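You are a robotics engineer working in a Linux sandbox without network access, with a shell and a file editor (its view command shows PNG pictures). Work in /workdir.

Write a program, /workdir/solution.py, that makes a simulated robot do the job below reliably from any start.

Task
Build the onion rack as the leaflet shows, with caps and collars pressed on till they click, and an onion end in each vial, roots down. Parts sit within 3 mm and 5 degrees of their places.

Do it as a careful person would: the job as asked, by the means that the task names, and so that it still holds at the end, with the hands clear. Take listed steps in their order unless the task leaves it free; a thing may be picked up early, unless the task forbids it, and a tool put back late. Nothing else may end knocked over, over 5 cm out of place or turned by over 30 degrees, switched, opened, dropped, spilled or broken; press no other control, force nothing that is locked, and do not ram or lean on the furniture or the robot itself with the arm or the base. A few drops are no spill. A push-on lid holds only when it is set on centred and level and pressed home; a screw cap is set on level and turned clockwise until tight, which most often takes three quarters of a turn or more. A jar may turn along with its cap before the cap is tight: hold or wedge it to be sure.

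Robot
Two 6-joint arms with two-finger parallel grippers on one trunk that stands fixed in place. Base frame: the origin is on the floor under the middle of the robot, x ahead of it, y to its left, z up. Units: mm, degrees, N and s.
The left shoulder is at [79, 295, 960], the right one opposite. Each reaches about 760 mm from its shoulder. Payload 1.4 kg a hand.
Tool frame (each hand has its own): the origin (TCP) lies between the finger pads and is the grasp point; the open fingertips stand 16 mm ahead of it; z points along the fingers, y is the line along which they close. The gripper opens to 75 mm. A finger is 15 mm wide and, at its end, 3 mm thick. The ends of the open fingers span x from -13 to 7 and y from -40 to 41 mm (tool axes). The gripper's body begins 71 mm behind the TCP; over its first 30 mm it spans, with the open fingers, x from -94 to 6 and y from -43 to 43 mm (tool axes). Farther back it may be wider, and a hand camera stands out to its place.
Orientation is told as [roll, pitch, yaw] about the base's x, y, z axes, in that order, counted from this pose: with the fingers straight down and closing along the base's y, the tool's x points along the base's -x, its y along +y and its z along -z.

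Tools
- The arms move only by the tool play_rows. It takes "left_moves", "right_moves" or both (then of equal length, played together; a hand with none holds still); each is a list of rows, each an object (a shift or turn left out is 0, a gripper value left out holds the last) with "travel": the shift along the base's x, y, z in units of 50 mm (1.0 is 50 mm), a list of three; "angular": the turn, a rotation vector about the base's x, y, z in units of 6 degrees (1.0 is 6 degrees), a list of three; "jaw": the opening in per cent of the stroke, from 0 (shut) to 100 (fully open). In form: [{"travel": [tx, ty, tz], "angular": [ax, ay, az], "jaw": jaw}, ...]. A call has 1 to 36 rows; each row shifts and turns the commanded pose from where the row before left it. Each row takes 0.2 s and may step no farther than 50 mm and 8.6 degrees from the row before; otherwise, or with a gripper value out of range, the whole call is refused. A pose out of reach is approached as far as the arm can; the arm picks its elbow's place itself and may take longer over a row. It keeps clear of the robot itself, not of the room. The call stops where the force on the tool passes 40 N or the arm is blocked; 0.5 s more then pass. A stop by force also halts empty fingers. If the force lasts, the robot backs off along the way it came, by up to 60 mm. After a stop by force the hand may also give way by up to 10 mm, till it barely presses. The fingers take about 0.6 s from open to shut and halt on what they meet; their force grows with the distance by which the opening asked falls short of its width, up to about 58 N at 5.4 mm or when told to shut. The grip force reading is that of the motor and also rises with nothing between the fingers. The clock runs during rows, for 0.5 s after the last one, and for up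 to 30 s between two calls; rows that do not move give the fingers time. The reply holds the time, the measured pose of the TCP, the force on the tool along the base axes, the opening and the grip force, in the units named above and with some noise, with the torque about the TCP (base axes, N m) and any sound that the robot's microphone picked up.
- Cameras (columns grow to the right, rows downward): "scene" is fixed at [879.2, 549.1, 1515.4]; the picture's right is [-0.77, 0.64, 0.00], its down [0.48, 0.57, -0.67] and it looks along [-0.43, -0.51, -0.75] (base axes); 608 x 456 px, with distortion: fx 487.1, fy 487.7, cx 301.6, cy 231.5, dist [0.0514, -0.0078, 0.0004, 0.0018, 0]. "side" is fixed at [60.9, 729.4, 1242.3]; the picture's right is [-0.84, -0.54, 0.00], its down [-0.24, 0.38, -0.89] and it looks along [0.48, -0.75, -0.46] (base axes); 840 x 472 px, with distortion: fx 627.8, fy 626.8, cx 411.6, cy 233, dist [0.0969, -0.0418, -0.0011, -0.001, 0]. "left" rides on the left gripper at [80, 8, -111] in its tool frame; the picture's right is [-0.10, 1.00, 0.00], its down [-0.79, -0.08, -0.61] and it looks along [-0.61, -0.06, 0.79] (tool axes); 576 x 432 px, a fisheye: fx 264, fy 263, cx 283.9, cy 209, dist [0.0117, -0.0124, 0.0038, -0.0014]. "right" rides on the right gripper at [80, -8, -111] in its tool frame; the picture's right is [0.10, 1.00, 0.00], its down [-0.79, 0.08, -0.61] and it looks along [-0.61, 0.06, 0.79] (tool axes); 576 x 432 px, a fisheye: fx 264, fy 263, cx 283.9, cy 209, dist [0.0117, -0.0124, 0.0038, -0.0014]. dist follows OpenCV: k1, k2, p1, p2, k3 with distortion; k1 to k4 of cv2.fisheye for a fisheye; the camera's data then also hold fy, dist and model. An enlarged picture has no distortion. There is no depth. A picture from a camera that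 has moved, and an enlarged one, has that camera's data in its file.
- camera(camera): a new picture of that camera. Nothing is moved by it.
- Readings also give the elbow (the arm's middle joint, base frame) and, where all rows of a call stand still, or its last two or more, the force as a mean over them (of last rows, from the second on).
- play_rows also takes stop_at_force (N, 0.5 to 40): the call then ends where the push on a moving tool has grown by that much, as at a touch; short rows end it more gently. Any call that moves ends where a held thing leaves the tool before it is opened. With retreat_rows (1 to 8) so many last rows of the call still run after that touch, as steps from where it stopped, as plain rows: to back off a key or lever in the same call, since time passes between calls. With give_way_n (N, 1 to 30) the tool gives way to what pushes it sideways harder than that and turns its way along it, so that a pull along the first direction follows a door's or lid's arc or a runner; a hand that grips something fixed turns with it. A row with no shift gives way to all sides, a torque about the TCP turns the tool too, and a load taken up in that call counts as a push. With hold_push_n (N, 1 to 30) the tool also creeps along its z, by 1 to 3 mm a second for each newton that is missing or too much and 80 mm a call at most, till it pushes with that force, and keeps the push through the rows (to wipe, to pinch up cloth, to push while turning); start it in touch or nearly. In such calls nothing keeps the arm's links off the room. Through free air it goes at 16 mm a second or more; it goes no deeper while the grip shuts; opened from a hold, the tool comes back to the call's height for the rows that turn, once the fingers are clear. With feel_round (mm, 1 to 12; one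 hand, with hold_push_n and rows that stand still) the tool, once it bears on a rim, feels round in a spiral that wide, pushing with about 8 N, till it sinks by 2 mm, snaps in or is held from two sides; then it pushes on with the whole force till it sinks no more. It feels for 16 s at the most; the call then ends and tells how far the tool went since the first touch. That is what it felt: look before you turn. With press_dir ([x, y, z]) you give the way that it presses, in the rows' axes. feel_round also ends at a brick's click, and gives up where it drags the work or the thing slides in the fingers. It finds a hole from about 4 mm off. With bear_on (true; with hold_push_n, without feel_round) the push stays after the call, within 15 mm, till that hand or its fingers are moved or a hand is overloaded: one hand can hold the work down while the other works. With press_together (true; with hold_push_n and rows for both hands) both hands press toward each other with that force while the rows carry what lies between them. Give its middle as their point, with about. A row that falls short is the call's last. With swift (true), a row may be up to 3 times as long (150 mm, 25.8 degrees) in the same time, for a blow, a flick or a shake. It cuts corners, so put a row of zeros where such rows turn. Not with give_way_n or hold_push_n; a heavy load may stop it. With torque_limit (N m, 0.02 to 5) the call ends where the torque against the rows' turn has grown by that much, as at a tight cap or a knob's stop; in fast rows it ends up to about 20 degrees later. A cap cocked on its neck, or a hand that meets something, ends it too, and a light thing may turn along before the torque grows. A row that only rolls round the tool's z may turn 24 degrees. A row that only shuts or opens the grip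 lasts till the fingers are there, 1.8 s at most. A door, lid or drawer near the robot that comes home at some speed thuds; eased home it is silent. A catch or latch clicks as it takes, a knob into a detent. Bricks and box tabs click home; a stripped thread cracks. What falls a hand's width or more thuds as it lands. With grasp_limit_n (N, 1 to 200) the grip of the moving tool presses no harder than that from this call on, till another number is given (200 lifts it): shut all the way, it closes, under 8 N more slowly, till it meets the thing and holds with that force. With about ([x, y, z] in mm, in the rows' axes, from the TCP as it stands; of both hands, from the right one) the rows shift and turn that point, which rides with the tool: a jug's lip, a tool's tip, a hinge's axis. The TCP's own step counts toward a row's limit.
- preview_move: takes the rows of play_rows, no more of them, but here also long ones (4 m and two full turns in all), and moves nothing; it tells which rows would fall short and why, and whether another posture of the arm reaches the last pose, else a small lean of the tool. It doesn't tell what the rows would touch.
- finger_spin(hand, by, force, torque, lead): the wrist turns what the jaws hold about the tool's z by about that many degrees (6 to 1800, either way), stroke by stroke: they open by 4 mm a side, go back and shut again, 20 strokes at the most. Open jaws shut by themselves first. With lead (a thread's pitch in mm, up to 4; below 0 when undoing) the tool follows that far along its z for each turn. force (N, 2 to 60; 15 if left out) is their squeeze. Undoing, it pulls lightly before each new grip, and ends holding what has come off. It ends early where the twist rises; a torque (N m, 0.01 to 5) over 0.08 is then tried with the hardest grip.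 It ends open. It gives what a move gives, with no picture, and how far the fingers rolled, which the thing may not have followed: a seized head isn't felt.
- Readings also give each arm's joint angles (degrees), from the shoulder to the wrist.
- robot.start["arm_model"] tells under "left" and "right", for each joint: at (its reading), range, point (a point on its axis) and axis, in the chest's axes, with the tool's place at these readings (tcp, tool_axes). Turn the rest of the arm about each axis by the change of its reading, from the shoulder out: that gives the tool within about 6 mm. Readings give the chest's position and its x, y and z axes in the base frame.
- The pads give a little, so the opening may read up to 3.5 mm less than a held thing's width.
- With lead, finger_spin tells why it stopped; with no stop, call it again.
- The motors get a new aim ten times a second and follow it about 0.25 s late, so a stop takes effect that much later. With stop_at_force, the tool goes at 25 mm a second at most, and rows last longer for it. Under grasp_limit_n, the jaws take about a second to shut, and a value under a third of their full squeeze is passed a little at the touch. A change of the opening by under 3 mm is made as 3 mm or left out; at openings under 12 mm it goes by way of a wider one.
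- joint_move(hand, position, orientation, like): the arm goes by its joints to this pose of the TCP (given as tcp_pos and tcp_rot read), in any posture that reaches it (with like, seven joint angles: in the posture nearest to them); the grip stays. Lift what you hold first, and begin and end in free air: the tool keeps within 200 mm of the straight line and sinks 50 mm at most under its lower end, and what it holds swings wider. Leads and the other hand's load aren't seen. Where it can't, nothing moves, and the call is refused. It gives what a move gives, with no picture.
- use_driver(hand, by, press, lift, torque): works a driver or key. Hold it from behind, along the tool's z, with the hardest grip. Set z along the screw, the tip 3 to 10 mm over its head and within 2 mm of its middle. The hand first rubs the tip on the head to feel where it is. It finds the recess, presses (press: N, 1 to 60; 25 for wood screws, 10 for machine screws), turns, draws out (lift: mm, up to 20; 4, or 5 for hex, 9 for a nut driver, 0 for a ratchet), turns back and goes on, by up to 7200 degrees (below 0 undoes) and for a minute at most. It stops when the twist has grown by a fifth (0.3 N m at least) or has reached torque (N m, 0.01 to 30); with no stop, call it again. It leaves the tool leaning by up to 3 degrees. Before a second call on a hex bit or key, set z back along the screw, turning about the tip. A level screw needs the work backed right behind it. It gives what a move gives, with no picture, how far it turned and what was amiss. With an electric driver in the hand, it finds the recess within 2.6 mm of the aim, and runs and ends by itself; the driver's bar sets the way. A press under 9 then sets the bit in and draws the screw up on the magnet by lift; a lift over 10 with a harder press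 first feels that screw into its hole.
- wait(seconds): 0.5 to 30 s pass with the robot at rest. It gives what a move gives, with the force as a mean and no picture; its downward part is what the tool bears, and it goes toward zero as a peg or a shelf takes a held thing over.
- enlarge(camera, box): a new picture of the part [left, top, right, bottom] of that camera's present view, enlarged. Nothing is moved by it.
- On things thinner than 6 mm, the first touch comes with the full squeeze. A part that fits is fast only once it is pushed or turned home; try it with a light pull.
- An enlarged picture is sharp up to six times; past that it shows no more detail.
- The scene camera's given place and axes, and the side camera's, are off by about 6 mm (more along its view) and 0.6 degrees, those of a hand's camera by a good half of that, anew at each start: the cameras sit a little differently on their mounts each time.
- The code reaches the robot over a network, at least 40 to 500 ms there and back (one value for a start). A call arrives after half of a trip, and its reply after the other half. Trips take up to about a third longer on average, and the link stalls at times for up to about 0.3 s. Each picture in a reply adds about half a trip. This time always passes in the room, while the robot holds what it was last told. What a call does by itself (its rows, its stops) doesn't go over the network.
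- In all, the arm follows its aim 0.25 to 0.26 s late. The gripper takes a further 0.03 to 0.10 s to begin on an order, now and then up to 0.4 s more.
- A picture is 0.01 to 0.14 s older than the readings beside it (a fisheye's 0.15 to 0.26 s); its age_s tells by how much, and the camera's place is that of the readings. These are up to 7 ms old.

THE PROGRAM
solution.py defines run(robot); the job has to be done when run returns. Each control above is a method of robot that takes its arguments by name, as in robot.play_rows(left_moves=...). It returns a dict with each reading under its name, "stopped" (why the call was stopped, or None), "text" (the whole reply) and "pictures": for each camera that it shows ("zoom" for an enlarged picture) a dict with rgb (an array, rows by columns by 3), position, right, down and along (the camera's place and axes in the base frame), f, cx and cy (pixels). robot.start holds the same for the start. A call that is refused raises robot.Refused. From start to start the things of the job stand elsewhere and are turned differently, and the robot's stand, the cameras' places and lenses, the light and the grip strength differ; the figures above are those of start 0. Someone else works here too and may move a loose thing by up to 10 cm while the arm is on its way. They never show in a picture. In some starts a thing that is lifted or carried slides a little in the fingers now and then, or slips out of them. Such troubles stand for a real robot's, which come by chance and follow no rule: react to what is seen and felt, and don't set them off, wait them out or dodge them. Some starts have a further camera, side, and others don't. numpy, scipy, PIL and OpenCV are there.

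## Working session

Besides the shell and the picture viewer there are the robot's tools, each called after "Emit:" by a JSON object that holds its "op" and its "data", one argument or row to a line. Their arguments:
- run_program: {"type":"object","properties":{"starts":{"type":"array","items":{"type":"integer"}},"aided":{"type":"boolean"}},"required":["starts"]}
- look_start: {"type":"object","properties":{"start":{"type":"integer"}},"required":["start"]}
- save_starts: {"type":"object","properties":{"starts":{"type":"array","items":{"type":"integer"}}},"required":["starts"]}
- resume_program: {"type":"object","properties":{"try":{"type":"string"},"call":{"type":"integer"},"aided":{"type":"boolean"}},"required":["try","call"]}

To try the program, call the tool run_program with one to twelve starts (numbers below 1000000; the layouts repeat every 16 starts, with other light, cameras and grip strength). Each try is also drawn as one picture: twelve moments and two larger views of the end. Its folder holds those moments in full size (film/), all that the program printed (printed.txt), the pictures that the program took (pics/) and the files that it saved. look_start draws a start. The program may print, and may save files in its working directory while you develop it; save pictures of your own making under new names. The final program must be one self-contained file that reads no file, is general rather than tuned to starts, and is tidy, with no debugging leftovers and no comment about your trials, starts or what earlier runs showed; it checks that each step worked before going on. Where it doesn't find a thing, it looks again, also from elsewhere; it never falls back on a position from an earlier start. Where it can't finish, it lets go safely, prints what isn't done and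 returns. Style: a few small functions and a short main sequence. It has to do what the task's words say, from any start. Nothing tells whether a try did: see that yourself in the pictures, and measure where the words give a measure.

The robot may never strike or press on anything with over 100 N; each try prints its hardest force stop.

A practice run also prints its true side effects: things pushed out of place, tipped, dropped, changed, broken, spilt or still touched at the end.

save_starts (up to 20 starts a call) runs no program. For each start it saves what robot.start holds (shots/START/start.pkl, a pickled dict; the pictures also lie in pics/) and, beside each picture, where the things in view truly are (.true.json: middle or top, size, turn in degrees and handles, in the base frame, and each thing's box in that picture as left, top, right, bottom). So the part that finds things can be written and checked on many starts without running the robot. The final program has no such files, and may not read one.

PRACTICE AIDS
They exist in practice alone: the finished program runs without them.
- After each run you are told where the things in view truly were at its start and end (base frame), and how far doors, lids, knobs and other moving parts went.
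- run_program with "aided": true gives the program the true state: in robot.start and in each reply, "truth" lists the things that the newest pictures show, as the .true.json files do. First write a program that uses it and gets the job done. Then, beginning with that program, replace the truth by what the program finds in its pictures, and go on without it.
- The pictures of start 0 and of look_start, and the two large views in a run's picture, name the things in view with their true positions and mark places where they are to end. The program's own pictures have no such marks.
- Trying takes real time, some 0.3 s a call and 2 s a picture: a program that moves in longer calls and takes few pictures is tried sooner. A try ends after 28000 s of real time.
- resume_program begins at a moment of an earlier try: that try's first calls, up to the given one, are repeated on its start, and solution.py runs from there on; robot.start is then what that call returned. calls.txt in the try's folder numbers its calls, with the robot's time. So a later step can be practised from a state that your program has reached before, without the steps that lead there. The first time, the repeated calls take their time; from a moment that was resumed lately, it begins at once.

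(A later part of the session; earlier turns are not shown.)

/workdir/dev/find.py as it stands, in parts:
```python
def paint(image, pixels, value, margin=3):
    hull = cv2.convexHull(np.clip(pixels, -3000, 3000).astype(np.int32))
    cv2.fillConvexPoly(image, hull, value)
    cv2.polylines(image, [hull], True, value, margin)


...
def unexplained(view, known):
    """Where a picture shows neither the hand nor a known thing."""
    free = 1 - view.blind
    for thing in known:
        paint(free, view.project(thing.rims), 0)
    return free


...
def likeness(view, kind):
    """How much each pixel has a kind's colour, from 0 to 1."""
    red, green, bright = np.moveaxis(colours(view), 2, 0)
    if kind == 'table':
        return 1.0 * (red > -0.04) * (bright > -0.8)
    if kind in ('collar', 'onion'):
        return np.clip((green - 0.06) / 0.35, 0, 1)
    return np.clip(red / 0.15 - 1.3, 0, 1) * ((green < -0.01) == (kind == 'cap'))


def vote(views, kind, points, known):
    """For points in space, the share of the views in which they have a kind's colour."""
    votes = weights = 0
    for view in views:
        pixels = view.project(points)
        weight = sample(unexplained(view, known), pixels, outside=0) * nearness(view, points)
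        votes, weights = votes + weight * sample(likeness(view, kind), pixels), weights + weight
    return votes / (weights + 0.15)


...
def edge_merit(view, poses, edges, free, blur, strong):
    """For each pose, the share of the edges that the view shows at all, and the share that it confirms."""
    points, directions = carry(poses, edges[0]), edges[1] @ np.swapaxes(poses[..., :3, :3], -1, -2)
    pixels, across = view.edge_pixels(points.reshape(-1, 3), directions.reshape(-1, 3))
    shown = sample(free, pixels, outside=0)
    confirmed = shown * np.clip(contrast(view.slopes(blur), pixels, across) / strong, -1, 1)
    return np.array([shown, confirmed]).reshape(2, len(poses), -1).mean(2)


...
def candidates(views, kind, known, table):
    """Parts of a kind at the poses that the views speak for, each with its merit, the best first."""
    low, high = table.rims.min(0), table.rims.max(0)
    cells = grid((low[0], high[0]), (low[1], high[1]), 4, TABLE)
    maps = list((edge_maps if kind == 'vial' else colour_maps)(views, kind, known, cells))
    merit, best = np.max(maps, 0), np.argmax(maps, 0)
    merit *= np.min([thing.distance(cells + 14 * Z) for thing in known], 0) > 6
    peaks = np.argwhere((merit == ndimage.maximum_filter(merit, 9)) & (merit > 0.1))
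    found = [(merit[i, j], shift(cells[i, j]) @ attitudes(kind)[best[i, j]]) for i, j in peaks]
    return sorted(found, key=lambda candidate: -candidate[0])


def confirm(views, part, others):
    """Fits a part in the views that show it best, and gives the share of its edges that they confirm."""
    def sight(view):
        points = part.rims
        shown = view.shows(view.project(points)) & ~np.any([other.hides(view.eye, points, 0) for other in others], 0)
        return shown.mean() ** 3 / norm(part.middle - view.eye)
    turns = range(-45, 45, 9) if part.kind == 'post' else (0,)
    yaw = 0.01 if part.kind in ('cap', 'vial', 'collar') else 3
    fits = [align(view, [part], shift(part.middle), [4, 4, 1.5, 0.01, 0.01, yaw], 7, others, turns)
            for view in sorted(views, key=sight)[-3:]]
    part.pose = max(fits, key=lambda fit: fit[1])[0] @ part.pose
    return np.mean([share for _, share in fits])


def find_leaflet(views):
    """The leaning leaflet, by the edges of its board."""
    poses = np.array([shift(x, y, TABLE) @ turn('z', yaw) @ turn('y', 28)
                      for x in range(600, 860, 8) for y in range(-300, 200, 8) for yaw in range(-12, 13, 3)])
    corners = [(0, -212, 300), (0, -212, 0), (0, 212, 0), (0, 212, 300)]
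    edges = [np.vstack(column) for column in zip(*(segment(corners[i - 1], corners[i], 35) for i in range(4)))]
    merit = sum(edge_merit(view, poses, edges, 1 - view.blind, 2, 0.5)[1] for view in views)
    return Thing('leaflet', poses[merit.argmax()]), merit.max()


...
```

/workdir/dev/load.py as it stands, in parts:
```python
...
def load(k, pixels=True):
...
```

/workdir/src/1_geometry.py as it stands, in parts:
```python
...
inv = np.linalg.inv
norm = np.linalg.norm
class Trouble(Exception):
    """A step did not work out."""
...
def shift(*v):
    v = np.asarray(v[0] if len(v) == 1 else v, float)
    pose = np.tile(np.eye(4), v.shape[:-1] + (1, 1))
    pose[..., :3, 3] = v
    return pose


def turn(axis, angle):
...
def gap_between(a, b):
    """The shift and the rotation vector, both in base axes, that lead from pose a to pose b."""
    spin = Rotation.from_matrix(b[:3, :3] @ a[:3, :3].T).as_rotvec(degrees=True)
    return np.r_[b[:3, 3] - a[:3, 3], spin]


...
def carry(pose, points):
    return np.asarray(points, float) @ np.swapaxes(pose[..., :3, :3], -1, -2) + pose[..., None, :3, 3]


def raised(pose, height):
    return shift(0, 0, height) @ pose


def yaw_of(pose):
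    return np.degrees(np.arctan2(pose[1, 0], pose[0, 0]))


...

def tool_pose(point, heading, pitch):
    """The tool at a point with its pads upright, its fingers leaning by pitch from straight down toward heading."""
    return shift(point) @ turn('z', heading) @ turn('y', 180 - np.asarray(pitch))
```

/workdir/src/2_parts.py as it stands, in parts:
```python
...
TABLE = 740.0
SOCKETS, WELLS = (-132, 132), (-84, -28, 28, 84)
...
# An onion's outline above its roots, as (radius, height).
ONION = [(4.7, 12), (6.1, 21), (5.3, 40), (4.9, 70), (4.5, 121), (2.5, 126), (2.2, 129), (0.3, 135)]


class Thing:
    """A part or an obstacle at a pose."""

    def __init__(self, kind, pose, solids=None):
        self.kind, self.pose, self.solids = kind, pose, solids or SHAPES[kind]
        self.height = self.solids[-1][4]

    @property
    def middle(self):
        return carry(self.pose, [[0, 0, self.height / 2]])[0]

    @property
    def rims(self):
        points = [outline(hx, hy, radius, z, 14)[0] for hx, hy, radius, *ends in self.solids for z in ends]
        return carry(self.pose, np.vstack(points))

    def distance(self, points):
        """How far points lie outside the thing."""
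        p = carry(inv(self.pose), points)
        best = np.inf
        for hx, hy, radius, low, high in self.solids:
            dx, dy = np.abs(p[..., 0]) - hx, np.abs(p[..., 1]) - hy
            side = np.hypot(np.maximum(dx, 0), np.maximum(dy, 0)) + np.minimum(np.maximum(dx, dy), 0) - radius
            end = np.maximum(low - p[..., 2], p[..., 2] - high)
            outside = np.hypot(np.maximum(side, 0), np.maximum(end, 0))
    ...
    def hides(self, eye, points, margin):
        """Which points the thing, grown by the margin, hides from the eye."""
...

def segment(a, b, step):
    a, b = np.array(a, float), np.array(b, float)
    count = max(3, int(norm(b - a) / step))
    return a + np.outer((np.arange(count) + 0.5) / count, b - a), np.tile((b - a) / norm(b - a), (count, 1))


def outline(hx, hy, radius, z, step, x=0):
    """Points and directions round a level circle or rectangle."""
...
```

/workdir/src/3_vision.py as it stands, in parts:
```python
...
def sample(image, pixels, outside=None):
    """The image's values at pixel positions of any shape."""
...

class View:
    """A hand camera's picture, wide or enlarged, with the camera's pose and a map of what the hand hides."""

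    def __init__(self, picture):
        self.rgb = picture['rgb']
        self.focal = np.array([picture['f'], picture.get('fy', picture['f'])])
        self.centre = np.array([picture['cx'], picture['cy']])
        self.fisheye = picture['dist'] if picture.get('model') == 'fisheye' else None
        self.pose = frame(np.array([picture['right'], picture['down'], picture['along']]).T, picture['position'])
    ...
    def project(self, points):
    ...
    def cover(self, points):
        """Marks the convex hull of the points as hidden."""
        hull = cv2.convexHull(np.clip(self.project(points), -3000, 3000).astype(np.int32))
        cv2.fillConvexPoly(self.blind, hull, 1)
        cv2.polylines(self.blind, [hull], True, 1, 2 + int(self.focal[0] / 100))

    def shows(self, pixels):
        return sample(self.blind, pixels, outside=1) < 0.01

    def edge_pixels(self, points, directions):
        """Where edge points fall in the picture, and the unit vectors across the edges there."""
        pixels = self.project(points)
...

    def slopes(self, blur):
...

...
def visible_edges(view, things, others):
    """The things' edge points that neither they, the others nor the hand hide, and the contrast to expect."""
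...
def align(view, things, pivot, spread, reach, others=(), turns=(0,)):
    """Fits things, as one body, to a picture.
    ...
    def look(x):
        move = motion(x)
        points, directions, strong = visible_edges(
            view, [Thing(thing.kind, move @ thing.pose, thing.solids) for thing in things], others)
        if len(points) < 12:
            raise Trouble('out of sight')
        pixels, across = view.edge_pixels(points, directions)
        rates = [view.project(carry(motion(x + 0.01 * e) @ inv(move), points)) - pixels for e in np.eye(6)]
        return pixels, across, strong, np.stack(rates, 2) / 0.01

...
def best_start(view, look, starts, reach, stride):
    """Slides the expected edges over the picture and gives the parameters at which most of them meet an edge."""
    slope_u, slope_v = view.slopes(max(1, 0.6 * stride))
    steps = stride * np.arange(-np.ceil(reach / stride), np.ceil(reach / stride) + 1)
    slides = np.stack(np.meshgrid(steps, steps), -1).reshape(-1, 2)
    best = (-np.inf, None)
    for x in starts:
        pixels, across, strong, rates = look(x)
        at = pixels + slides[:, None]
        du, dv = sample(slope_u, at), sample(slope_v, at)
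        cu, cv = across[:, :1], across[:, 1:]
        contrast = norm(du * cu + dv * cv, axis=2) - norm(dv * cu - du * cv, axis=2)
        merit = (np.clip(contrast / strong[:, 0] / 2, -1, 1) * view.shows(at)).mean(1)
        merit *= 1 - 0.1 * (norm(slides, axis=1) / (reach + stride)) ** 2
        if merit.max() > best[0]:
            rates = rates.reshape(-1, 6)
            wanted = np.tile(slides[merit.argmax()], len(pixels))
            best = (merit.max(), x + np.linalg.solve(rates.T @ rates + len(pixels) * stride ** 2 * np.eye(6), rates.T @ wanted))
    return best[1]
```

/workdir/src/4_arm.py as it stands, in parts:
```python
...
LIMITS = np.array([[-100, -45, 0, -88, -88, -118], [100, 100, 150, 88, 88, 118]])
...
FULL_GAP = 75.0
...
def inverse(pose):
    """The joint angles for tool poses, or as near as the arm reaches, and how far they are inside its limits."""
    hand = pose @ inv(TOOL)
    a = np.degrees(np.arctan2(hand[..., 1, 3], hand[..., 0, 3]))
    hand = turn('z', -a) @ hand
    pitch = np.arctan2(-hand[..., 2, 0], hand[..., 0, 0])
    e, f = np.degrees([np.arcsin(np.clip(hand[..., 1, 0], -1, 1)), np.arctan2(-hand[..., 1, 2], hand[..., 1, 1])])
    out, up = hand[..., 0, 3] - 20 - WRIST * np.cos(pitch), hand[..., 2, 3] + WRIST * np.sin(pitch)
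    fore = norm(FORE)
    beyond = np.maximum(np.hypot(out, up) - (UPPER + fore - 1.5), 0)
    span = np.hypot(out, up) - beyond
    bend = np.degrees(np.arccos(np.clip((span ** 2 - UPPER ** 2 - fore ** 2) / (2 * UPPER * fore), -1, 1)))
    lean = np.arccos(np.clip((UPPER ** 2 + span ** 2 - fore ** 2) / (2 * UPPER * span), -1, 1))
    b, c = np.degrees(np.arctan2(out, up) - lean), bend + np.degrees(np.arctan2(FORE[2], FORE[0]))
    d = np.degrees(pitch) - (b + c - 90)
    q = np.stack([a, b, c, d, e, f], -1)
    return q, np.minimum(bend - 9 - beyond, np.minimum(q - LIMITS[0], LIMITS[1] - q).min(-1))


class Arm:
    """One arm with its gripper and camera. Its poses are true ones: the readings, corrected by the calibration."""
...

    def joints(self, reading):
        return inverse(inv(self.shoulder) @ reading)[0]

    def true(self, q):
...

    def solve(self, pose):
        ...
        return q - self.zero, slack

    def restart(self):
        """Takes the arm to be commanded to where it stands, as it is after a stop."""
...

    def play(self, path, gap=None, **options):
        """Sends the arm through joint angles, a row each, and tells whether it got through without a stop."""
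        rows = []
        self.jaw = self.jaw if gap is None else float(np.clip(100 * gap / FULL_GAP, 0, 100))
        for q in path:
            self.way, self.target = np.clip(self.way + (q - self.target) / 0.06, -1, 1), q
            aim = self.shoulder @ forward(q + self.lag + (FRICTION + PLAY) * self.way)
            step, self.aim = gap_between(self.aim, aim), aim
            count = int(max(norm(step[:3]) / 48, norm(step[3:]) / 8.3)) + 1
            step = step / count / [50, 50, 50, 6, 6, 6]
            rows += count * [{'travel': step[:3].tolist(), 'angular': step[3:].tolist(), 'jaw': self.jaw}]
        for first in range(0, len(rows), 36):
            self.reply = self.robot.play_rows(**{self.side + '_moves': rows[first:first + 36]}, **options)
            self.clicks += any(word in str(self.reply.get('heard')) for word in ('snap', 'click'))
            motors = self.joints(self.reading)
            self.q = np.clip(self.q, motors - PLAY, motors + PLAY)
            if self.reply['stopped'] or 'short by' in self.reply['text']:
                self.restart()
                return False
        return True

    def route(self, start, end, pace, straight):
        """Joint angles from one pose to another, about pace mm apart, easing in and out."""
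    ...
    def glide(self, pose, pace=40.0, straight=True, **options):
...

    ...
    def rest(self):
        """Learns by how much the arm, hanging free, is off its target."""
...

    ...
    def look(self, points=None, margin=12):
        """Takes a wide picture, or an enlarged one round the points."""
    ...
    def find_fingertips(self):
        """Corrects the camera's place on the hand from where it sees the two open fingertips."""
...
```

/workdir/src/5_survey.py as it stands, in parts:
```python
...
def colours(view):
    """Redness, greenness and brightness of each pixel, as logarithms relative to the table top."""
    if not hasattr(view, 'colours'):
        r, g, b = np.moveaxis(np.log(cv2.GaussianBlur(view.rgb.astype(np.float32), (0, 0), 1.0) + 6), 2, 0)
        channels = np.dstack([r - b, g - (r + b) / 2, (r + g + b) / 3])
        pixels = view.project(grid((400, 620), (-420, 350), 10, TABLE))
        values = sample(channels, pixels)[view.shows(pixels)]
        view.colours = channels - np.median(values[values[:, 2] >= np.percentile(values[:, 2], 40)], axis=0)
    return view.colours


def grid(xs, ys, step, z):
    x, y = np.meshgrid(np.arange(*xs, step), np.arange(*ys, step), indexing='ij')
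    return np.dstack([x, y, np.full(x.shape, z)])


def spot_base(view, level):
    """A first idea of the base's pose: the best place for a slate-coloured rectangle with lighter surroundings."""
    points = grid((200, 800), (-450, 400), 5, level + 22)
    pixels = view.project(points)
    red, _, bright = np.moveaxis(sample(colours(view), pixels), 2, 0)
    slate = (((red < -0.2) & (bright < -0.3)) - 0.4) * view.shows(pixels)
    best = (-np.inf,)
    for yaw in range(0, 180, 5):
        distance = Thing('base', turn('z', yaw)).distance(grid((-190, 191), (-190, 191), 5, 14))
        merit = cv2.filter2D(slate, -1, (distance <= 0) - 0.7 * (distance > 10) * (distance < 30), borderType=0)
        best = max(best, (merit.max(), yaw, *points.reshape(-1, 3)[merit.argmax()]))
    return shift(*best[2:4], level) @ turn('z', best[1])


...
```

View /workdir/start0/pics/000_scene.png

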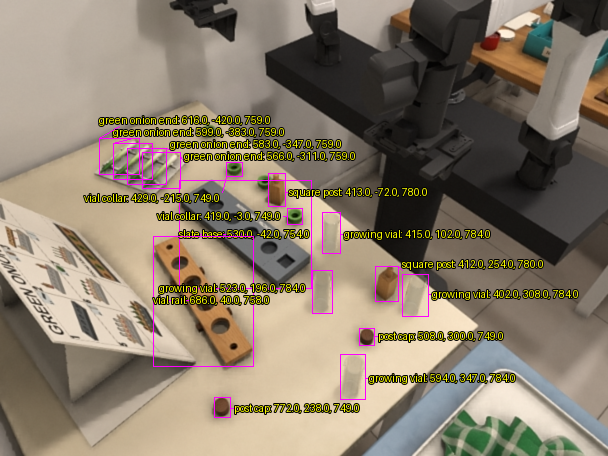

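```bash
cd /workdir && mkdir -p old && cp -r src old/src_a && python3 - <<'EOF'
import re
p='src/2_parts.py'; s=open(p).read()
s=s.replace('''    @property
    def rims(self):
        points = [outline(hx, hy, radius, z, 14)[0] for hx, hy, radius, *ends in self.solids for z in ends]
        return carry(self.pose, np.vstack(points))
''','''    @property
    def skin(self):
        """Points all round the thing."""
        points = [outline(hx, hy, radius, z, 14)[0] for hx, hy, radius, low, high in self.solids
                  for z in np.linspace(low, high, 2 + int((high - low) / 30))]
        return carry(self.pose, np.vstack(points))

    def moved(self, motion):
        return Thing(self.kind, motion @ self.pose, self.solids)
''')
s=s.replace('''(0.3, 135)]
''','''(0.3, 135)]
# In the leaflet's order, each kind's places along the base, its foot's height there, how high over that it meets
# its hole or peg, and how low it has to get to be in.
Seat = namedtuple('Seat', 'places height mouth entered')
SEATS = {
    'post': Seat(SOCKETS, 14, 14, 7),
    'rail': Seat((0,), 72, 22, 17),
    'cap': Seat(SOCKETS, 84, 10, 6),
    'vial': Seat(WELLS, 14, 70, 62),
    'collar': Seat(WELLS, 95, 7, 4),
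    'onion': Seat(WELLS, 17, 97, 85),
}
''')
s=s.replace('''def segment(a, b, step):''','''def resting(kind, yaw):
    """A part's pose where it rests over the origin."""
    return turn('z', yaw) @ (shift(-80, 0, 5.5) @ turn('y', 90) if kind == 'onion' else np.eye(4))


def level(pose):
    """The pose stood upright on the table."""
    return shift(*pose[:2, 3], TABLE) @ turn('z', yaw_of(pose))


def segment(a, b, step):''')
open(p,'w').write(s)
p='src/3_vision.py'; s=open(p).read()
s=s.replace('''        points, directions, strong = visible_edges(
            view, [Thing(thing.kind, move @ thing.pose, thing.solids) for thing in things], others)
''','''        points, directions, strong = visible_edges(view, [thing.moved(move) for thing in things], others)
''')
s+='''

def refit(view, things, others, pivot, spread, reach, turns=(0,), least=0.0):
    """Corrects the poses of things, as one body, if a picture confirms at least a share of their edges. Returns
    the share that it confirms."""
    move, share = align(view, things, pivot, spread, reach, others, turns)
    if share < 0.8:
        again, better = align(view, [thing.moved(move) for thing in things], move @ pivot, spread, min(reach, 4), others)
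        move, share = (again @ move, better) if better > share else (move, share)
    if share >= least:
        for thing in things:
            thing.pose = move @ thing.pose
    return share
'''
open(p,'w').write(s)
p='src/4_arm.py'; s=open(p).read()
s=s.replace('bend - 9 - beyond','bend - 5 - beyond')
s=s.replace('''            if self.reply['stopped'] or 'short by' in self.reply['text']:
                self.restart()
                return False
        return True
''','''            stopped = self.reply['stopped'] or 'short by' in self.reply['text']
            if stopped:
                self.restart()
            if self.load and (self.gap < 3 or 'left the tool' in str(self.reply['stopped'])):
                kind, self.load = self.load.kind, None
                raise Trouble(f'a {kind} slipped out of the fingers')
            if stopped:
                return False
        return True
''')
s=s.replace('''    def joints(self, reading):''','''    @property
    def held(self):
        """The part in the hand, where it is now."""
        return self.load.moved(self.pose)

    def joints(self, reading):''')
open(p,'w').write(s)
EOF
git init -q 2>/dev/null; rm -f src/5_survey.py src/6_plan.py src/7_job.py
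cat > src/5_plan.py <<'EOF'


# ---------------------------------------------------------------- planning grasps and ways

Grip = namedtuple('Grip', 'gap force headings holds')
ROUND, SQUARE = np.arange(0, 360, 10)[:, None], np.arange(0, 360, 10).reshape(4, 9)
OBLONG = np.array([[82, 90, 98], [262, 270, 278]])
# Headings in one column are alike by the part's symmetry. A hold is x and z in the part, x and z in the tool, the
# part's width there and what speaks against it. The rail is held by a web between two of its holes.
GRIPS = {
    'post': Grip(42, 60, SQUARE, [(0, 49, 0, 7, 26, 0), (0, 71, 0, 8, 12, 3)]),
    'rail': Grip(50, 60, OBLONG, [(x, 12, *tool, 25, cost + abs(x) / 30) for x in (0, -56, 56)
                                  for tool, cost in (((-3, 3.8), 0), ((-2, 8.3), 2))]),
    'cap': Grip(40, 60, ROUND, [(0, 13, 0, 8, 24, 0), (0, 14, 0, 12, 24, 1), (0, 14, -5, 14, 24, 4)]),
    'vial': Grip(46, 60, ROUND, [(0, 79, 0, 8, 32, 0), (0, 84, 0, 8, 32, 1.5)]),
    'collar': Grip(48, 60, ROUND, [(0, 15, 0, 8, 34, 0), (0, 16, 0, 12, 34, 2)]),
    'onion': Grip(28, 4, ROUND, [(0, 80, 0, z, 11, cost) for z, cost in ((9, 0), (11.5, 0.5), (13, 1), (14, 2))]),
}
PITCHES = np.arange(-120, 121, 3)


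def hand_balls(gap):
    """Balls, each (x, y, z, radius) in tool axes, that fill the hand and its camera."""
    balls = [(88, y, -120, 16) for y in (-8, 8)] + [(x, 0, -123, 9) for x in (25, 45, 65)]
    balls += [(x, y, -72, 19) for x in (-84, -57, -31, -5) for y in (-32, 0, 32)]
    balls += [(-43, 0, z, radius) for z, radius in ((-105, 38), (-140, 38), (-190, 52))]
    for z, back, radius in (14.7, 6.5, 1.3), (8, 13, 1.8), (0, 20, 2.5), (-10, 29, 4), (-22, 40, 7), (-44, 85, 13):
        for x in np.linspace(6.5 - radius, radius - back, 3 + back // 20):
            balls += [(x, side * (gap / 2 + radius), z, radius) for side in (-1, 1)]
    return np.array(balls, float)


def room(poses, balls, things):
    """How far each ball, at each pose, is from the table and the things."""
    centres = carry(poses, balls[:, :3])
    distance = centres[..., 2] - TABLE
    for thing in things:
        distance = np.minimum(distance, thing.distance(centres))
    return distance - balls[:, 3]


@lru_cache
def grasps(kind):
    """The tool poses, in a part's axes, that hold it, and what speaks against each; both as [symmetry, grasp]."""
    grip, poses, costs = GRIPS[kind], [], []
    for x, z, side, depth, width, cost in grip.holds:
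        poses.append(tool_pose([x, 0, z], grip.headings[..., None], PITCHES) @ shift(-side, 0, -depth))
        balls = hand_balls(width + 0.5)
        fouled = (Thing(kind, np.eye(4)).distance(carry(poses[-1], balls[:, :3])) < balls[:, 3]).any(-1)
        if kind == 'rail':
            poses[-1][1] = turn('z', 180) @ poses[-1][0]
            fouled[:] = np.abs(PITCHES - 27) > 27
            cost = cost + (np.maximum(PITCHES - 24, 0) / 8) ** 2 + 4 * (grip.headings[..., None] % 90 > 0)
        costs.append(np.where(fouled, np.inf, cost))
    count = len(grip.headings)
    return np.stack(poses, 2).reshape(count, -1, 4, 4), np.stack(costs, 2).reshape(count, -1)


def strain(arm, poses, gap, things):
    """What speaks against tool poses: joints near their limits, a leaning hand and things close by."""
    q, slack = arm.solve(poses)
    slack = np.minimum(slack, arm.solve(raised(poses, 40))[1] + 6)
    costs = np.full(slack.shape, np.inf)
    usable = (slack > 2) & (poses[..., 2, 2] < 0.3)
    free = room(poses[usable], hand_balls(gap), things)
    costs[usable] = (np.where(free.min(-1) > 0.5, 0.5 * np.exp(-np.maximum(free, 0) / 4).sum(-1), np.inf)
                     + 6 * np.exp(-slack[usable] / 8) + ((poses[usable][:, 2, 0] + 0.25) / 0.5) ** 2
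                     + (q[usable][:, 4] / 50) ** 2 + (q[usable][:, 5] / 70) ** 2)
    return costs


Stop = namedtuple('Stop', 'pose costs')
Move = namedtuple('Move', 'cost arm grasp goal')


def rate(arms, kind, pose, things):
    """A part's pose with what each grasp would cost each arm there."""
    poses, costs = grasps(kind)
    usable = np.isfinite(costs)
    near = [thing for thing in things if thing.distance(pose[None, :3, 3])[0] < 330]
    rated = {arm: costs.copy() for arm in arms}
    for arm in arms:
        rated[arm][usable] += strain(arm, pose @ poses[usable], GRIPS[kind].gap, near)
    return Stop(pose, rated)


def best_move(kind, start, end):
    """The best arm and grasp to take a part from one stop to another, and the goal turned to suit that grasp."""
    moves = []
    for arm in start.costs:
        first, second = start.costs[arm], end.costs[arm]
        total = first.min(0) + second.min(0)
        k = total.argmin()
        poses = grasps(kind)[0][:, k]
        grasp = poses[first[:, k].argmin()]
        moves.append(Move(total[k], arm, grasp, end.pose @ poses[second[:, k].argmin()] @ inv(grasp)))
    return min(moves, key=lambda move: move.cost)


def free_poses(arms, kind, yaws, table, things):
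    """Poses in easy reach at which a part can be put down on the table, well clear of everything."""
    cells = grid((150, 800), (-720, 560), 5, TABLE + 4)
    clear = np.min([thing.distance(cells) for thing in things] + [-table.distance(cells) - 10], 0)
    spots = cells[6:90:3, ::3].reshape(-1, 3) - 4 * Z
    poses = []
    for yaw in yaws:
        points = spots[:, None] + Thing(kind, resting(kind, yaw)).skin
        space = sample(clear, (points - cells[0, 0])[..., 1::-1] / 5).min(1)
        for arm in arms:
            merit = np.minimum(space, 55) - 0.1 * np.abs(norm(spots[:, :2] - arm.foot[:2, 3], axis=1) - 380)
            merit[space < 12] = -np.inf
            for _ in range(3):
                if np.isfinite(merit.max()):
                    spot = spots[merit.argmax()]
                    poses.append(shift(spot) @ resting(kind, yaw))
                    merit[norm(spots - spot, axis=1) < 70] = -np.inf
    return poses


def travel(arm, pose, things):
    """Takes the hand, with its load, up, over the things and down to a pose."""
    balls = hand_balls(max(arm.gap, arm.jaw * FULL_GAP / 100))
    if arm.load:
        balls = np.vstack([balls, np.pad(arm.load.skin, ((0, 0), (0, 1)))])
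    start = arm.true(arm.target)

    def way(height, straight, paces):
        above = [raised(end, max(0, height - room(end, balls, []).min())) for end in (start, pose)]
        legs = zip((start, *above), (*above, pose), paces, (True, straight, True))
        return np.clip(np.vstack([arm.route(*leg) for leg in legs]), *LIMITS)

    def shortfall(path):
        poses = arm.true(path)
        free = room(poses, balls, things).min(1)
        wanted = [free[end] + 0.25 * norm(poses[:, :2, 3] - poses[end, :2, 3], axis=1) for end in (0, -1)]
        jump = np.abs(np.diff(path, axis=0)).max()
        return max(0, (np.minimum(np.minimum(*wanted), 20) - free).max() - 1) + 100 * (jump > 8)

    best = (np.inf,)
    for height, straight in product(range(100, 300, 20), (False, True)):
        best = min(best, (shortfall(way(height, straight, (8, 8, 8))), height, straight))
        if best[0] == 0:
            break
    path = way(*best[1:], (25, 40, 25))
    if not arm.play([*path, path[-1], path[-1]]):
        raise Trouble(f'the {arm.side} arm was stopped on its way')
    arm.rest()


def park(arm, things):
    pose = tool_pose([270, arm.sign * 380, 1000], 0, 0)
    if norm(gap_between(arm.pose, pose)) > 30:
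        travel(arm, pose, things)
EOF
cat > src/6_find.py <<'EOF'


# ---------------------------------------------------------------- finding things

# How high the rail lies on its riser, and an onion in its cradle.
STANDS = {'rail': 12, 'onion': 13.5}


def colours(view):
    """Redness, greenness and brightness of each pixel, as logarithms relative to the table top."""
    if not hasattr(view, 'colours'):
        r, g, b = np.moveaxis(np.log(cv2.GaussianBlur(view.rgb.astype(np.float32), (0, 0), 1.0) + 6), 2, 0)
        channels = np.dstack([r - b, g - (r + b) / 2, (r + g + b) / 3])
        pixels = view.project(grid((400, 620), (-420, 350), 10, TABLE))
        values = sample(channels, pixels)[view.shows(pixels)]
        view.colours = channels - np.median(values[values[:, 2] >= np.percentile(values[:, 2], 40)], axis=0)
    return view.colours


def spot_base(view, height):
    """A first idea of the base's pose: the best place for a slate-coloured rectangle with lighter surroundings."""
    points = grid((200, 800), (-450, 400), 5, height + 22)
    pixels = view.project(points)
    red, _, bright = np.moveaxis(sample(colours(view), pixels), 2, 0)
    slate = (((red < -0.2) & (bright < -0.3)) - 0.4) * view.shows(pixels)
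    best = (-np.inf,)
    for yaw in range(0, 180, 5):
        distance = Thing('base', turn('z', yaw)).distance(grid((-190, 191), (-190, 191), 5, 14))
        merit = cv2.filter2D(slate, -1, (distance <= 0) - 0.7 * (distance > 10) * (distance < 30), borderType=0)
        best = max(best, (merit.max(), yaw, *points.reshape(-1, 3)[merit.argmax()]))
    return shift(*best[2:4], height) @ turn('z', best[1])


def fit_base(view, guesses, others=(), least=0.8):
    """The base's pose in a picture, from the first of the guesses that leads to a good fit, or None. The others are
    parts on it, in its axes."""
    for pose in guesses:
        base = Thing('base', pose)
        for spread, reach, turns in ([15] * 3 + [4] * 3, 45, range(-9, 10, 3)), *[([6] * 3 + [2] * 3, 10, [0])] * 2:
            parts = [other.moved(base.pose) for other in others]
            move, share = align(view, [base, *parts], shift(base.middle), spread, reach, turns=turns)
            base.pose = move @ base.pose
        if share > least:
            return base.pose
    return None


def unexplained(view, known):
    """Where a picture shows neither the hand nor a known thing."""
    free = 1 - view.blind
    for thing in known:
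        paint(free, view.project(thing.skin), 0, 3)
    return free


def nearness(view, points):
    return np.clip(2 - norm(points - view.eye, axis=-1) / 330, 0, 1)


def likeness(view, kind):
    """How much each pixel has a kind's colour, from 0 to 1."""
    red, green, bright = np.moveaxis(colours(view), 2, 0)
    if kind == 'table':
        return 1.0 * (red > -0.04) * (bright > -0.8)
    if kind in ('collar', 'onion'):
        return np.clip((green - 0.06) / 0.35, 0, 1)
    return np.clip(red / 0.15 - 1.3, 0, 1) * ((green < -0.01) == (kind == 'cap'))


def vote(views, kind, points, known):
    """For points in space, the share of the views in which they have a kind's colour."""
    votes = weights = 0
    for view in views:
        pixels = view.project(points)
        weight = sample(unexplained(view, known), pixels, outside=0) * nearness(view, points)
        votes, weights = votes + weight * sample(likeness(view, kind), pixels), weights + weight
    return votes / (weights + 0.15)


def colour_maps(views, kind, poses, known, cells):
    """For each pose over the origin, how well such a part on each cell fits the views' colours."""
    heights = (np.arange(6, 84, 15) if kind == 'post' else np.arange(5, 24, 6.5))[:, None, None, None] * Z
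    votes = vote(views, kind, cells + heights, known)
    half = 4 * int(np.abs(Thing(kind, poses[0]).skin[:, :2]).max() / 4 + 5)
    window = grid((-half, half + 1), (-half, half + 1), 4, 0) + heights
    for pose in poses:
        distance = Thing(kind, pose).distance(window)
        inside = np.clip(0.3 - distance / 3, 0, 1)
        if kind == 'onion':
            inside *= np.interp(carry(inv(pose), window)[..., 2], [30, 105], [-0.3, 1])
        around = (distance > 7) & (distance < 15) & inside.any(axis=(1, 2), keepdims=True)
        kernels = inside / np.abs(inside).sum() - around / around.sum()
        yield sum(cv2.filter2D(layer, -1, kernel, borderType=0) for layer, kernel in zip(votes, kernels) if kernel.any())


def edge_merit(view, poses, edges, free, blur, strong):
    """For each pose, the share of the edges that the view shows at all, and the share that it confirms."""
    points, directions = carry(poses, edges[0]), edges[1] @ np.swapaxes(poses[..., :3, :3], -1, -2)
    pixels, across = view.edge_pixels(points.reshape(-1, 3), directions.reshape(-1, 3))
    shown = sample(free, pixels, outside=0)
    confirmed = shown * np.clip(contrast(view.slopes(blur), pixels, across) / strong, -1, 1)
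    return np.array([shown, confirmed]).reshape(2, len(poses), -1).mean(2)


def edge_maps(views, kind, poses, known, cells):
    """For each pose over the origin, how well such a round part on each cell fits the views' edges."""
    edges = [column[::6] for column in Thing(kind, np.eye(4)).edges([300, 0, 300])]
    for pose in poses:
        votes = weights = 0
        for view in views:
            near = nearness(view, cells) * view.shows(view.project(cells + 20 * Z))
            shares = np.zeros((2, *near.shape))
            if near.any():
                places = shift(cells[near > 0]) @ pose
                ex, ey, _ = (inv(places) @ view.pose[:, 3])[:, :3].T
                places = places @ turn('z', np.degrees(np.arctan2(ey, ex)))
                shares[:, near > 0] = edge_merit(view, places, edges, unexplained(view, known), 1.3, 0.25)
            shares = ndimage.maximum_filter(shares, (1, 2, 2))
            votes, weights = votes + near * shares[1], weights + near * shares[0]
        yield votes / (weights + 0.7)


def candidates(views, kind, known, table, stands):
    """Parts of a kind at the poses that the views speak for, each with its merit, the best first."""
    low, high = table.skin.min(0) + 12, table.skin.max(0) - 12
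    cells = grid((low[0], high[0]), (low[1], high[1]), 4, TABLE)
    on_stand = np.all([stand.distance(cells + Z) > 0 for stand in stands], 0) != bool(stands)
    yaws = {'rail': range(0, 180, 3), 'onion': range(0, 360, 5)}.get(kind, [0])
    poses = [raised(resting(kind, yaw), height) for height in {0, STANDS.get(kind, 0)} for yaw in yaws]
    maps = np.array(list((edge_maps if kind == 'vial' else colour_maps)(views, kind, poses, known, cells)))
    if kind in STANDS:
        maps[:len(yaws)] *= ~on_stand
        maps[len(yaws):] *= on_stand
    merit, best = maps.max(0), maps.argmax(0)
    merit *= np.min([thing.distance(cells + 14 * Z) for thing in known], 0) > 6
    peaks = np.argwhere((merit == ndimage.maximum_filter(merit, 9)) & (merit > 0.1))
    found = [(merit[i, j], Thing(kind, shift(cells[i, j]) @ poses[best[i, j]])) for i, j in peaks]
    return sorted(found, key=lambda candidate: -candidate[0])


def confirm(views, part, others):
    """Fits a part in the views that show it best, and gives the share of its edges that they confirm."""
    def worth(view):
        points = part.skin
        shown = view.shows(view.project(points)) & ~np.any([other.hides(view.eye, points, 0) for other in others], 0)
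        return shown.mean() ** 3 / norm(part.middle - view.eye)

    turns = range(-45, 45, 9) if part.kind == 'post' else (0,)
    yaw = 0.01 if part.kind in ('cap', 'vial', 'collar') else 3
    fits = [align(view, [part], shift(part.middle), [4, 4, 1.5, 0.01, 0.01, yaw], 7, others, turns)
            for view in sorted(views, key=worth)[-3:]]
    part.pose = max(fits, key=lambda fit: fit[1])[0] @ part.pose
    return np.mean([share for _, share in fits])


def find_parts(views, kind, count, known, table, stands):
    """Up to so many loose parts of a kind."""
    rated = [(merit * confirm(views, part, known), part)
             for merit, part in candidates(views, kind, known, table, stands)[:count + 3]]
    parts = []
    for merit, part in sorted(rated, key=lambda candidate: -candidate[0]):
        if merit > 0.1 and all(other.distance(part.skin).min() > -2 for other in parts):
            parts.append(part)
    return parts[:count]


def stands_under(part):
    """The riser under the rail, or an onion's share of the cradle with its two forks."""
    if part.kind == 'rail':
        return [Thing('stand', level(part.pose), [(130, 35, 0, 0, 4)])]
    pose = level(part.pose @ turn('y', -90))
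    forks = [Thing('fork', pose @ shift(x, 0, 0), [(2, 11, 0, 0, 22)]) for x in (33, 98)]
    return [Thing('stand', pose @ shift(66, 0, 0), [(72, 30, 0, 0, 5)]), *forks]


def find_leaflet(views):
    """The leaning leaflet, by the edges of its board."""
    poses = np.array([shift(x, y, TABLE) @ turn('z', yaw) @ turn('y', 28)
                      for x in range(600, 860, 8) for y in range(-300, 200, 8) for yaw in range(-12, 13, 3)])
    corners = [(0, -212, 300), (0, -212, 0), (0, 212, 0), (0, 212, 300)]
    edges = [np.vstack(column) for column in zip(*(segment(corners[i - 1], corners[i], 35) for i in range(4)))]
    merit = sum(edge_merit(view, poses, edges, 1 - view.blind, 2, 0.5)[1] for view in views)
    return Thing('leaflet', poses[merit.argmax()])


def find_table(views, known):
    """A column through that part of the table top which is in reach: the rectangle that has the table's colour."""
    cells = grid((170, 830), (-720, 560), 5, TABLE)
    top = vote(views, 'table', cells, known) > 0.5
    labels = ndimage.label(ndimage.binary_opening(top, iterations=2))[0]
    top = labels == np.bincount(labels.ravel(), top.ravel() * (labels.ravel() > 0)).argmax()
    xs, ys = cells[top.sum(1) > 60, 0, 0], cells[0, top.sum(0) > 25, 1]
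    if not len(xs) or not len(ys):
        raise Trouble('the table is not to be seen')
    centre = (xs[0] + 830) / 2, (ys[0] + ys[-1]) / 2, TABLE
    return Thing('table', shift(centre), [((830 - xs[0]) / 2, (ys[-1] - ys[0]) / 2, 0, -100, 100)])
EOF
cat > src/7_survey.py <<'EOF'


# ---------------------------------------------------------------- surveying the bench

class Bench:
    """The arms, and what is known of the table, the rack so far, the loose parts and the fixtures round them."""

    def __init__(self, robot):
        self.arms = [Arm(robot, side) for side in ('left', 'right')]
        self.table, self.rack, self.loose = None, [], []
        self.fixtures = [Thing('platform', shift(0, 0, 700), [(165, 440, 0, 0, 150)])]

    def things(self, *but):
        return [thing for thing in self.rack + self.loose + self.fixtures if thing not in but]

    def seat(self, kind, x):
        return self.rack[0].pose @ shift(x, 0, SEATS[kind].height)

    def vacant(self, kind):
        """The places along the base where a kind of part is still missing."""
        taken = [part.pose for part in self.rack if part.kind == kind]
        return [x for x in SEATS[kind].places if all(norm((pose - self.seat(kind, x))[:2, 3]) > 20 for pose in taken)]

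    def set_rack(self, pose):
        """Takes the base, with all that is on it, to stand level at a pose."""
        motion = level(pose) @ inv(self.rack[0].pose)
        self.rack = [part.moved(motion) for part in self.rack]

    def make_room(self, arm):
        for other in self.arms:
            if other is not arm:
                park(other, self.things())


def viewpoint(arm, target, heading, pitch, height, aside):
    """A pose with the tool at the height from which the camera sees the target well above the fingers, or as near to
    that as the arm reaches."""
    pose = tool_pose([0, 0, height], heading, pitch)
    eye, sight = (pose @ arm.mount)[:3, 3], pose[:3, :3] @ [-0.3, aside, 0.95]
    pose = shift(target - eye - sight * (target[2] - eye[2]) / sight[2]) @ pose
    inward = (arm.foot[:3, 3] - pose[:3, 3]) * [1, 1, 0]
    poses = shift(np.outer(np.linspace(0, 0.4, 21), inward)) @ pose
    return poses[np.minimum(arm.solve(poses)[1], 12).argmax()]


def lookouts(arm):
    """Poses from which an arm's camera overlooks the table."""
    return [tool_pose([x, arm.sign * y, z], arm.sign * heading, pitch) for x, y, z, heading, pitch in
            [(420, 70, 970, -10, 18), (470, 310, 980, -5, 22), (350, 350, 950, 0, 0), (350, 130, 950, 0, 0)]]


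def lookouts_on(arm, centre):
    """Poses from which an arm's camera sees a point on the table, in postures that differ widely."""
    bearing = np.degrees(np.arctan2(*(centre - arm.foot[:3, 3])[1::-1]))
    poses = [viewpoint(arm, centre, bearing + arm.sign * swing, pitch, TABLE + height, arm.sign * aside) for
             swing, pitch, height, aside in [(-30, 10, 160, 0.2), (-25, 35, 160, -0.2), (0, 25, 230, 0),
                                             (45, 35, 160, 0.2), (45, 5, 170, -0.2)]]
    return [pose for pose in poses if arm.solve(pose)[1] > 3]


def calibrate(arm, base):
    """Calibrates an arm on the base, whose pose the first arm finds. Returns that pose and the views taken."""
    views, sightings, tips_found, seen = [], [], False, base
    poses = lookouts(arm)
    while poses:
        arm.glide(poses.pop(0), straight=False)
        tips_found = tips_found or arm.find_fingertips()
        views.append(arm.look())
        guesses = [seen] if sightings else (spot_base(views[-1], TABLE + off) for off in (0, 18, -18, 36, -36))
        pose = fit_base(views[-1], guesses)
        if pose is None:
            continue
        if not sightings:
            seen = level(pose)
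            poses += lookouts_on(arm, seen[:3, 3])
        sightings.append((views[-1].q, inv(pose) @ views[-1].pose))
        seen = arm.calibrate(sightings, level(seen))
    if len(sightings) < 3 or not tips_found:
        raise Trouble(f'the {arm.side} arm could not calibrate itself on the base')
    base = level(seen) if base is None else base
    if base[:3, 0] @ seen[:3, 0] < 0:
        seen = seen @ turn('z', 180)
    arm.foot = base @ inv(seen) @ arm.shoulder
    for view in views:
        view.pose = arm.true(view.q) @ arm.mount
    return base, views


def take_stock(bench, views):
    """Finds the parts that are not on the rack yet."""
    known = bench.rack + [thing for thing in bench.fixtures if thing.kind == 'leaflet']
    stands = [thing for thing in bench.fixtures if thing.kind == 'stand']
    bench.loose = []
    for kind in 'rail', 'post', 'cap', 'collar', 'onion', 'vial':
        if bench.vacant(kind):
            bench.loose += find_parts(views, kind, len(bench.vacant(kind)), known + bench.loose, bench.table, stands)
    if not stands:
        bench.fixtures += [stand for part in bench.loose if part.kind in STANDS for stand in stands_under(part)]


def survey(bench):
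    """Calibrates the arms and finds everything on the table."""
    base, views = None, []
    for arm in bench.arms:
        bench.make_room(arm)
        base, taken = calibrate(arm, base)
        views += taken
    bench.rack = [Thing('base', base)]
    leaflet = find_leaflet(views)
    bench.table = find_table(views, [*bench.rack, leaflet])
    wall = Thing('wall', shift(500, bench.table.skin[:, 1].min() - 110, TABLE), [(600, 100, 0, 0, 600)])
    bench.fixtures += [leaflet, wall]
    take_stock(bench, views)


def look_again(bench, spot):
    """Surveys the table anew, and a spot on it most of all."""
    views = []
    for arm in bench.arms:
        bench.make_room(arm)
        arm.jaw = 100.0
        for pose in lookouts(arm) + lookouts_on(arm, np.r_[spot[:2], TABLE]):
            poses = np.array([raised(pose, height) for height in range(0, 80, 20)])
            clear = room(poses, hand_balls(FULL_GAP), bench.things()).min(1) > 30
            if clear.any():
                travel(arm, poses[clear.argmax()], bench.things())
                views.append(arm.look())
    base, *parts = bench.rack
    parts = [part.moved(inv(base.pose)) for part in parts]
    for view in sorted(views, key=lambda view: -view.shows(view.project(base.skin)).mean())[:4]:
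        spotted = spot_base(view, TABLE)
        spotted = spotted @ turn('z', 180 * (spotted[:3, 0] @ base.pose[:3, 0] < 0))
        pose = fit_base(view, [base.pose, spotted], parts, 0.55)
        if pose is not None:
            bench.set_rack(pose)
            break
    take_stock(bench, views)
EOF
python3 - <<'EOF'
p='/workdir/src/1_geometry.py'; s=open(p).read()
s=s.replace('''def tool_pose(''','''def grid(xs, ys, step, z):
    x, y = np.meshgrid(np.arange(*xs, step), np.arange(*ys, step), indexing='ij')
    return np.dstack([x, y, np.full(x.shape, z)])


def tool_pose(''')
open(p,'w').write(s)
p='/workdir/src/3_vision.py'; s=open(p).read()
s=s.replace('''class View:''','''def paint(image, pixels, value, margin):
    """Fills the convex hull of pixel positions, and a margin round it."""
    hull = cv2.convexHull(np.clip(pixels, -3000, 3000).astype(np.int32))
    cv2.fillConvexPoly(image, hull, value)
    cv2.polylines(image, [hull], True, value, margin)


def contrast(slopes, pixels, across):
    """By how much a picture changes more across expected edges than along them."""
    du, dv = (sample(slope, pixels) for slope in slopes)
    cu, cv = across[..., :1], across[..., 1:]
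    return norm(du * cu + dv * cv, axis=-1) - norm(dv * cu - du * cv, axis=-1)


class View:''')
s=s.replace('''        hull = cv2.convexHull(np.clip(self.project(points), -3000, 3000).astype(np.int32))
        cv2.fillConvexPoly(self.blind, hull, 1)
        cv2.polylines(self.blind, [hull], True, 1, 2 + int(self.focal[0] / 100))
''','''        paint(self.blind, self.project(points), 1, 2 + int(self.focal[0] / 100))
''')
s=s.replace('''    slope_u, slope_v = view.slopes(max(1, 0.6 * stride))
''','''    slopes = view.slopes(max(1, 0.6 * stride))
''')
s=s.replace('''        du, dv = sample(slope_u, at), sample(slope_v, at)
        cu, cv = across[:, :1], across[:, 1:]
        contrast = norm(du * cu + dv * cv, axis=2) - norm(dv * cu - du * cv, axis=2)
        merit = (np.clip(contrast / strong[:, 0] / 2, -1, 1) * view.shows(at)).mean(1)
''','''        merit = (np.clip(contrast(slopes, at, across) / strong[:, 0] / 2, -1, 1) * view.shows(at)).mean(1)
''')
open(p,'w').write(s)
EOF
rm -rf .git
```

```text
(no output)
```

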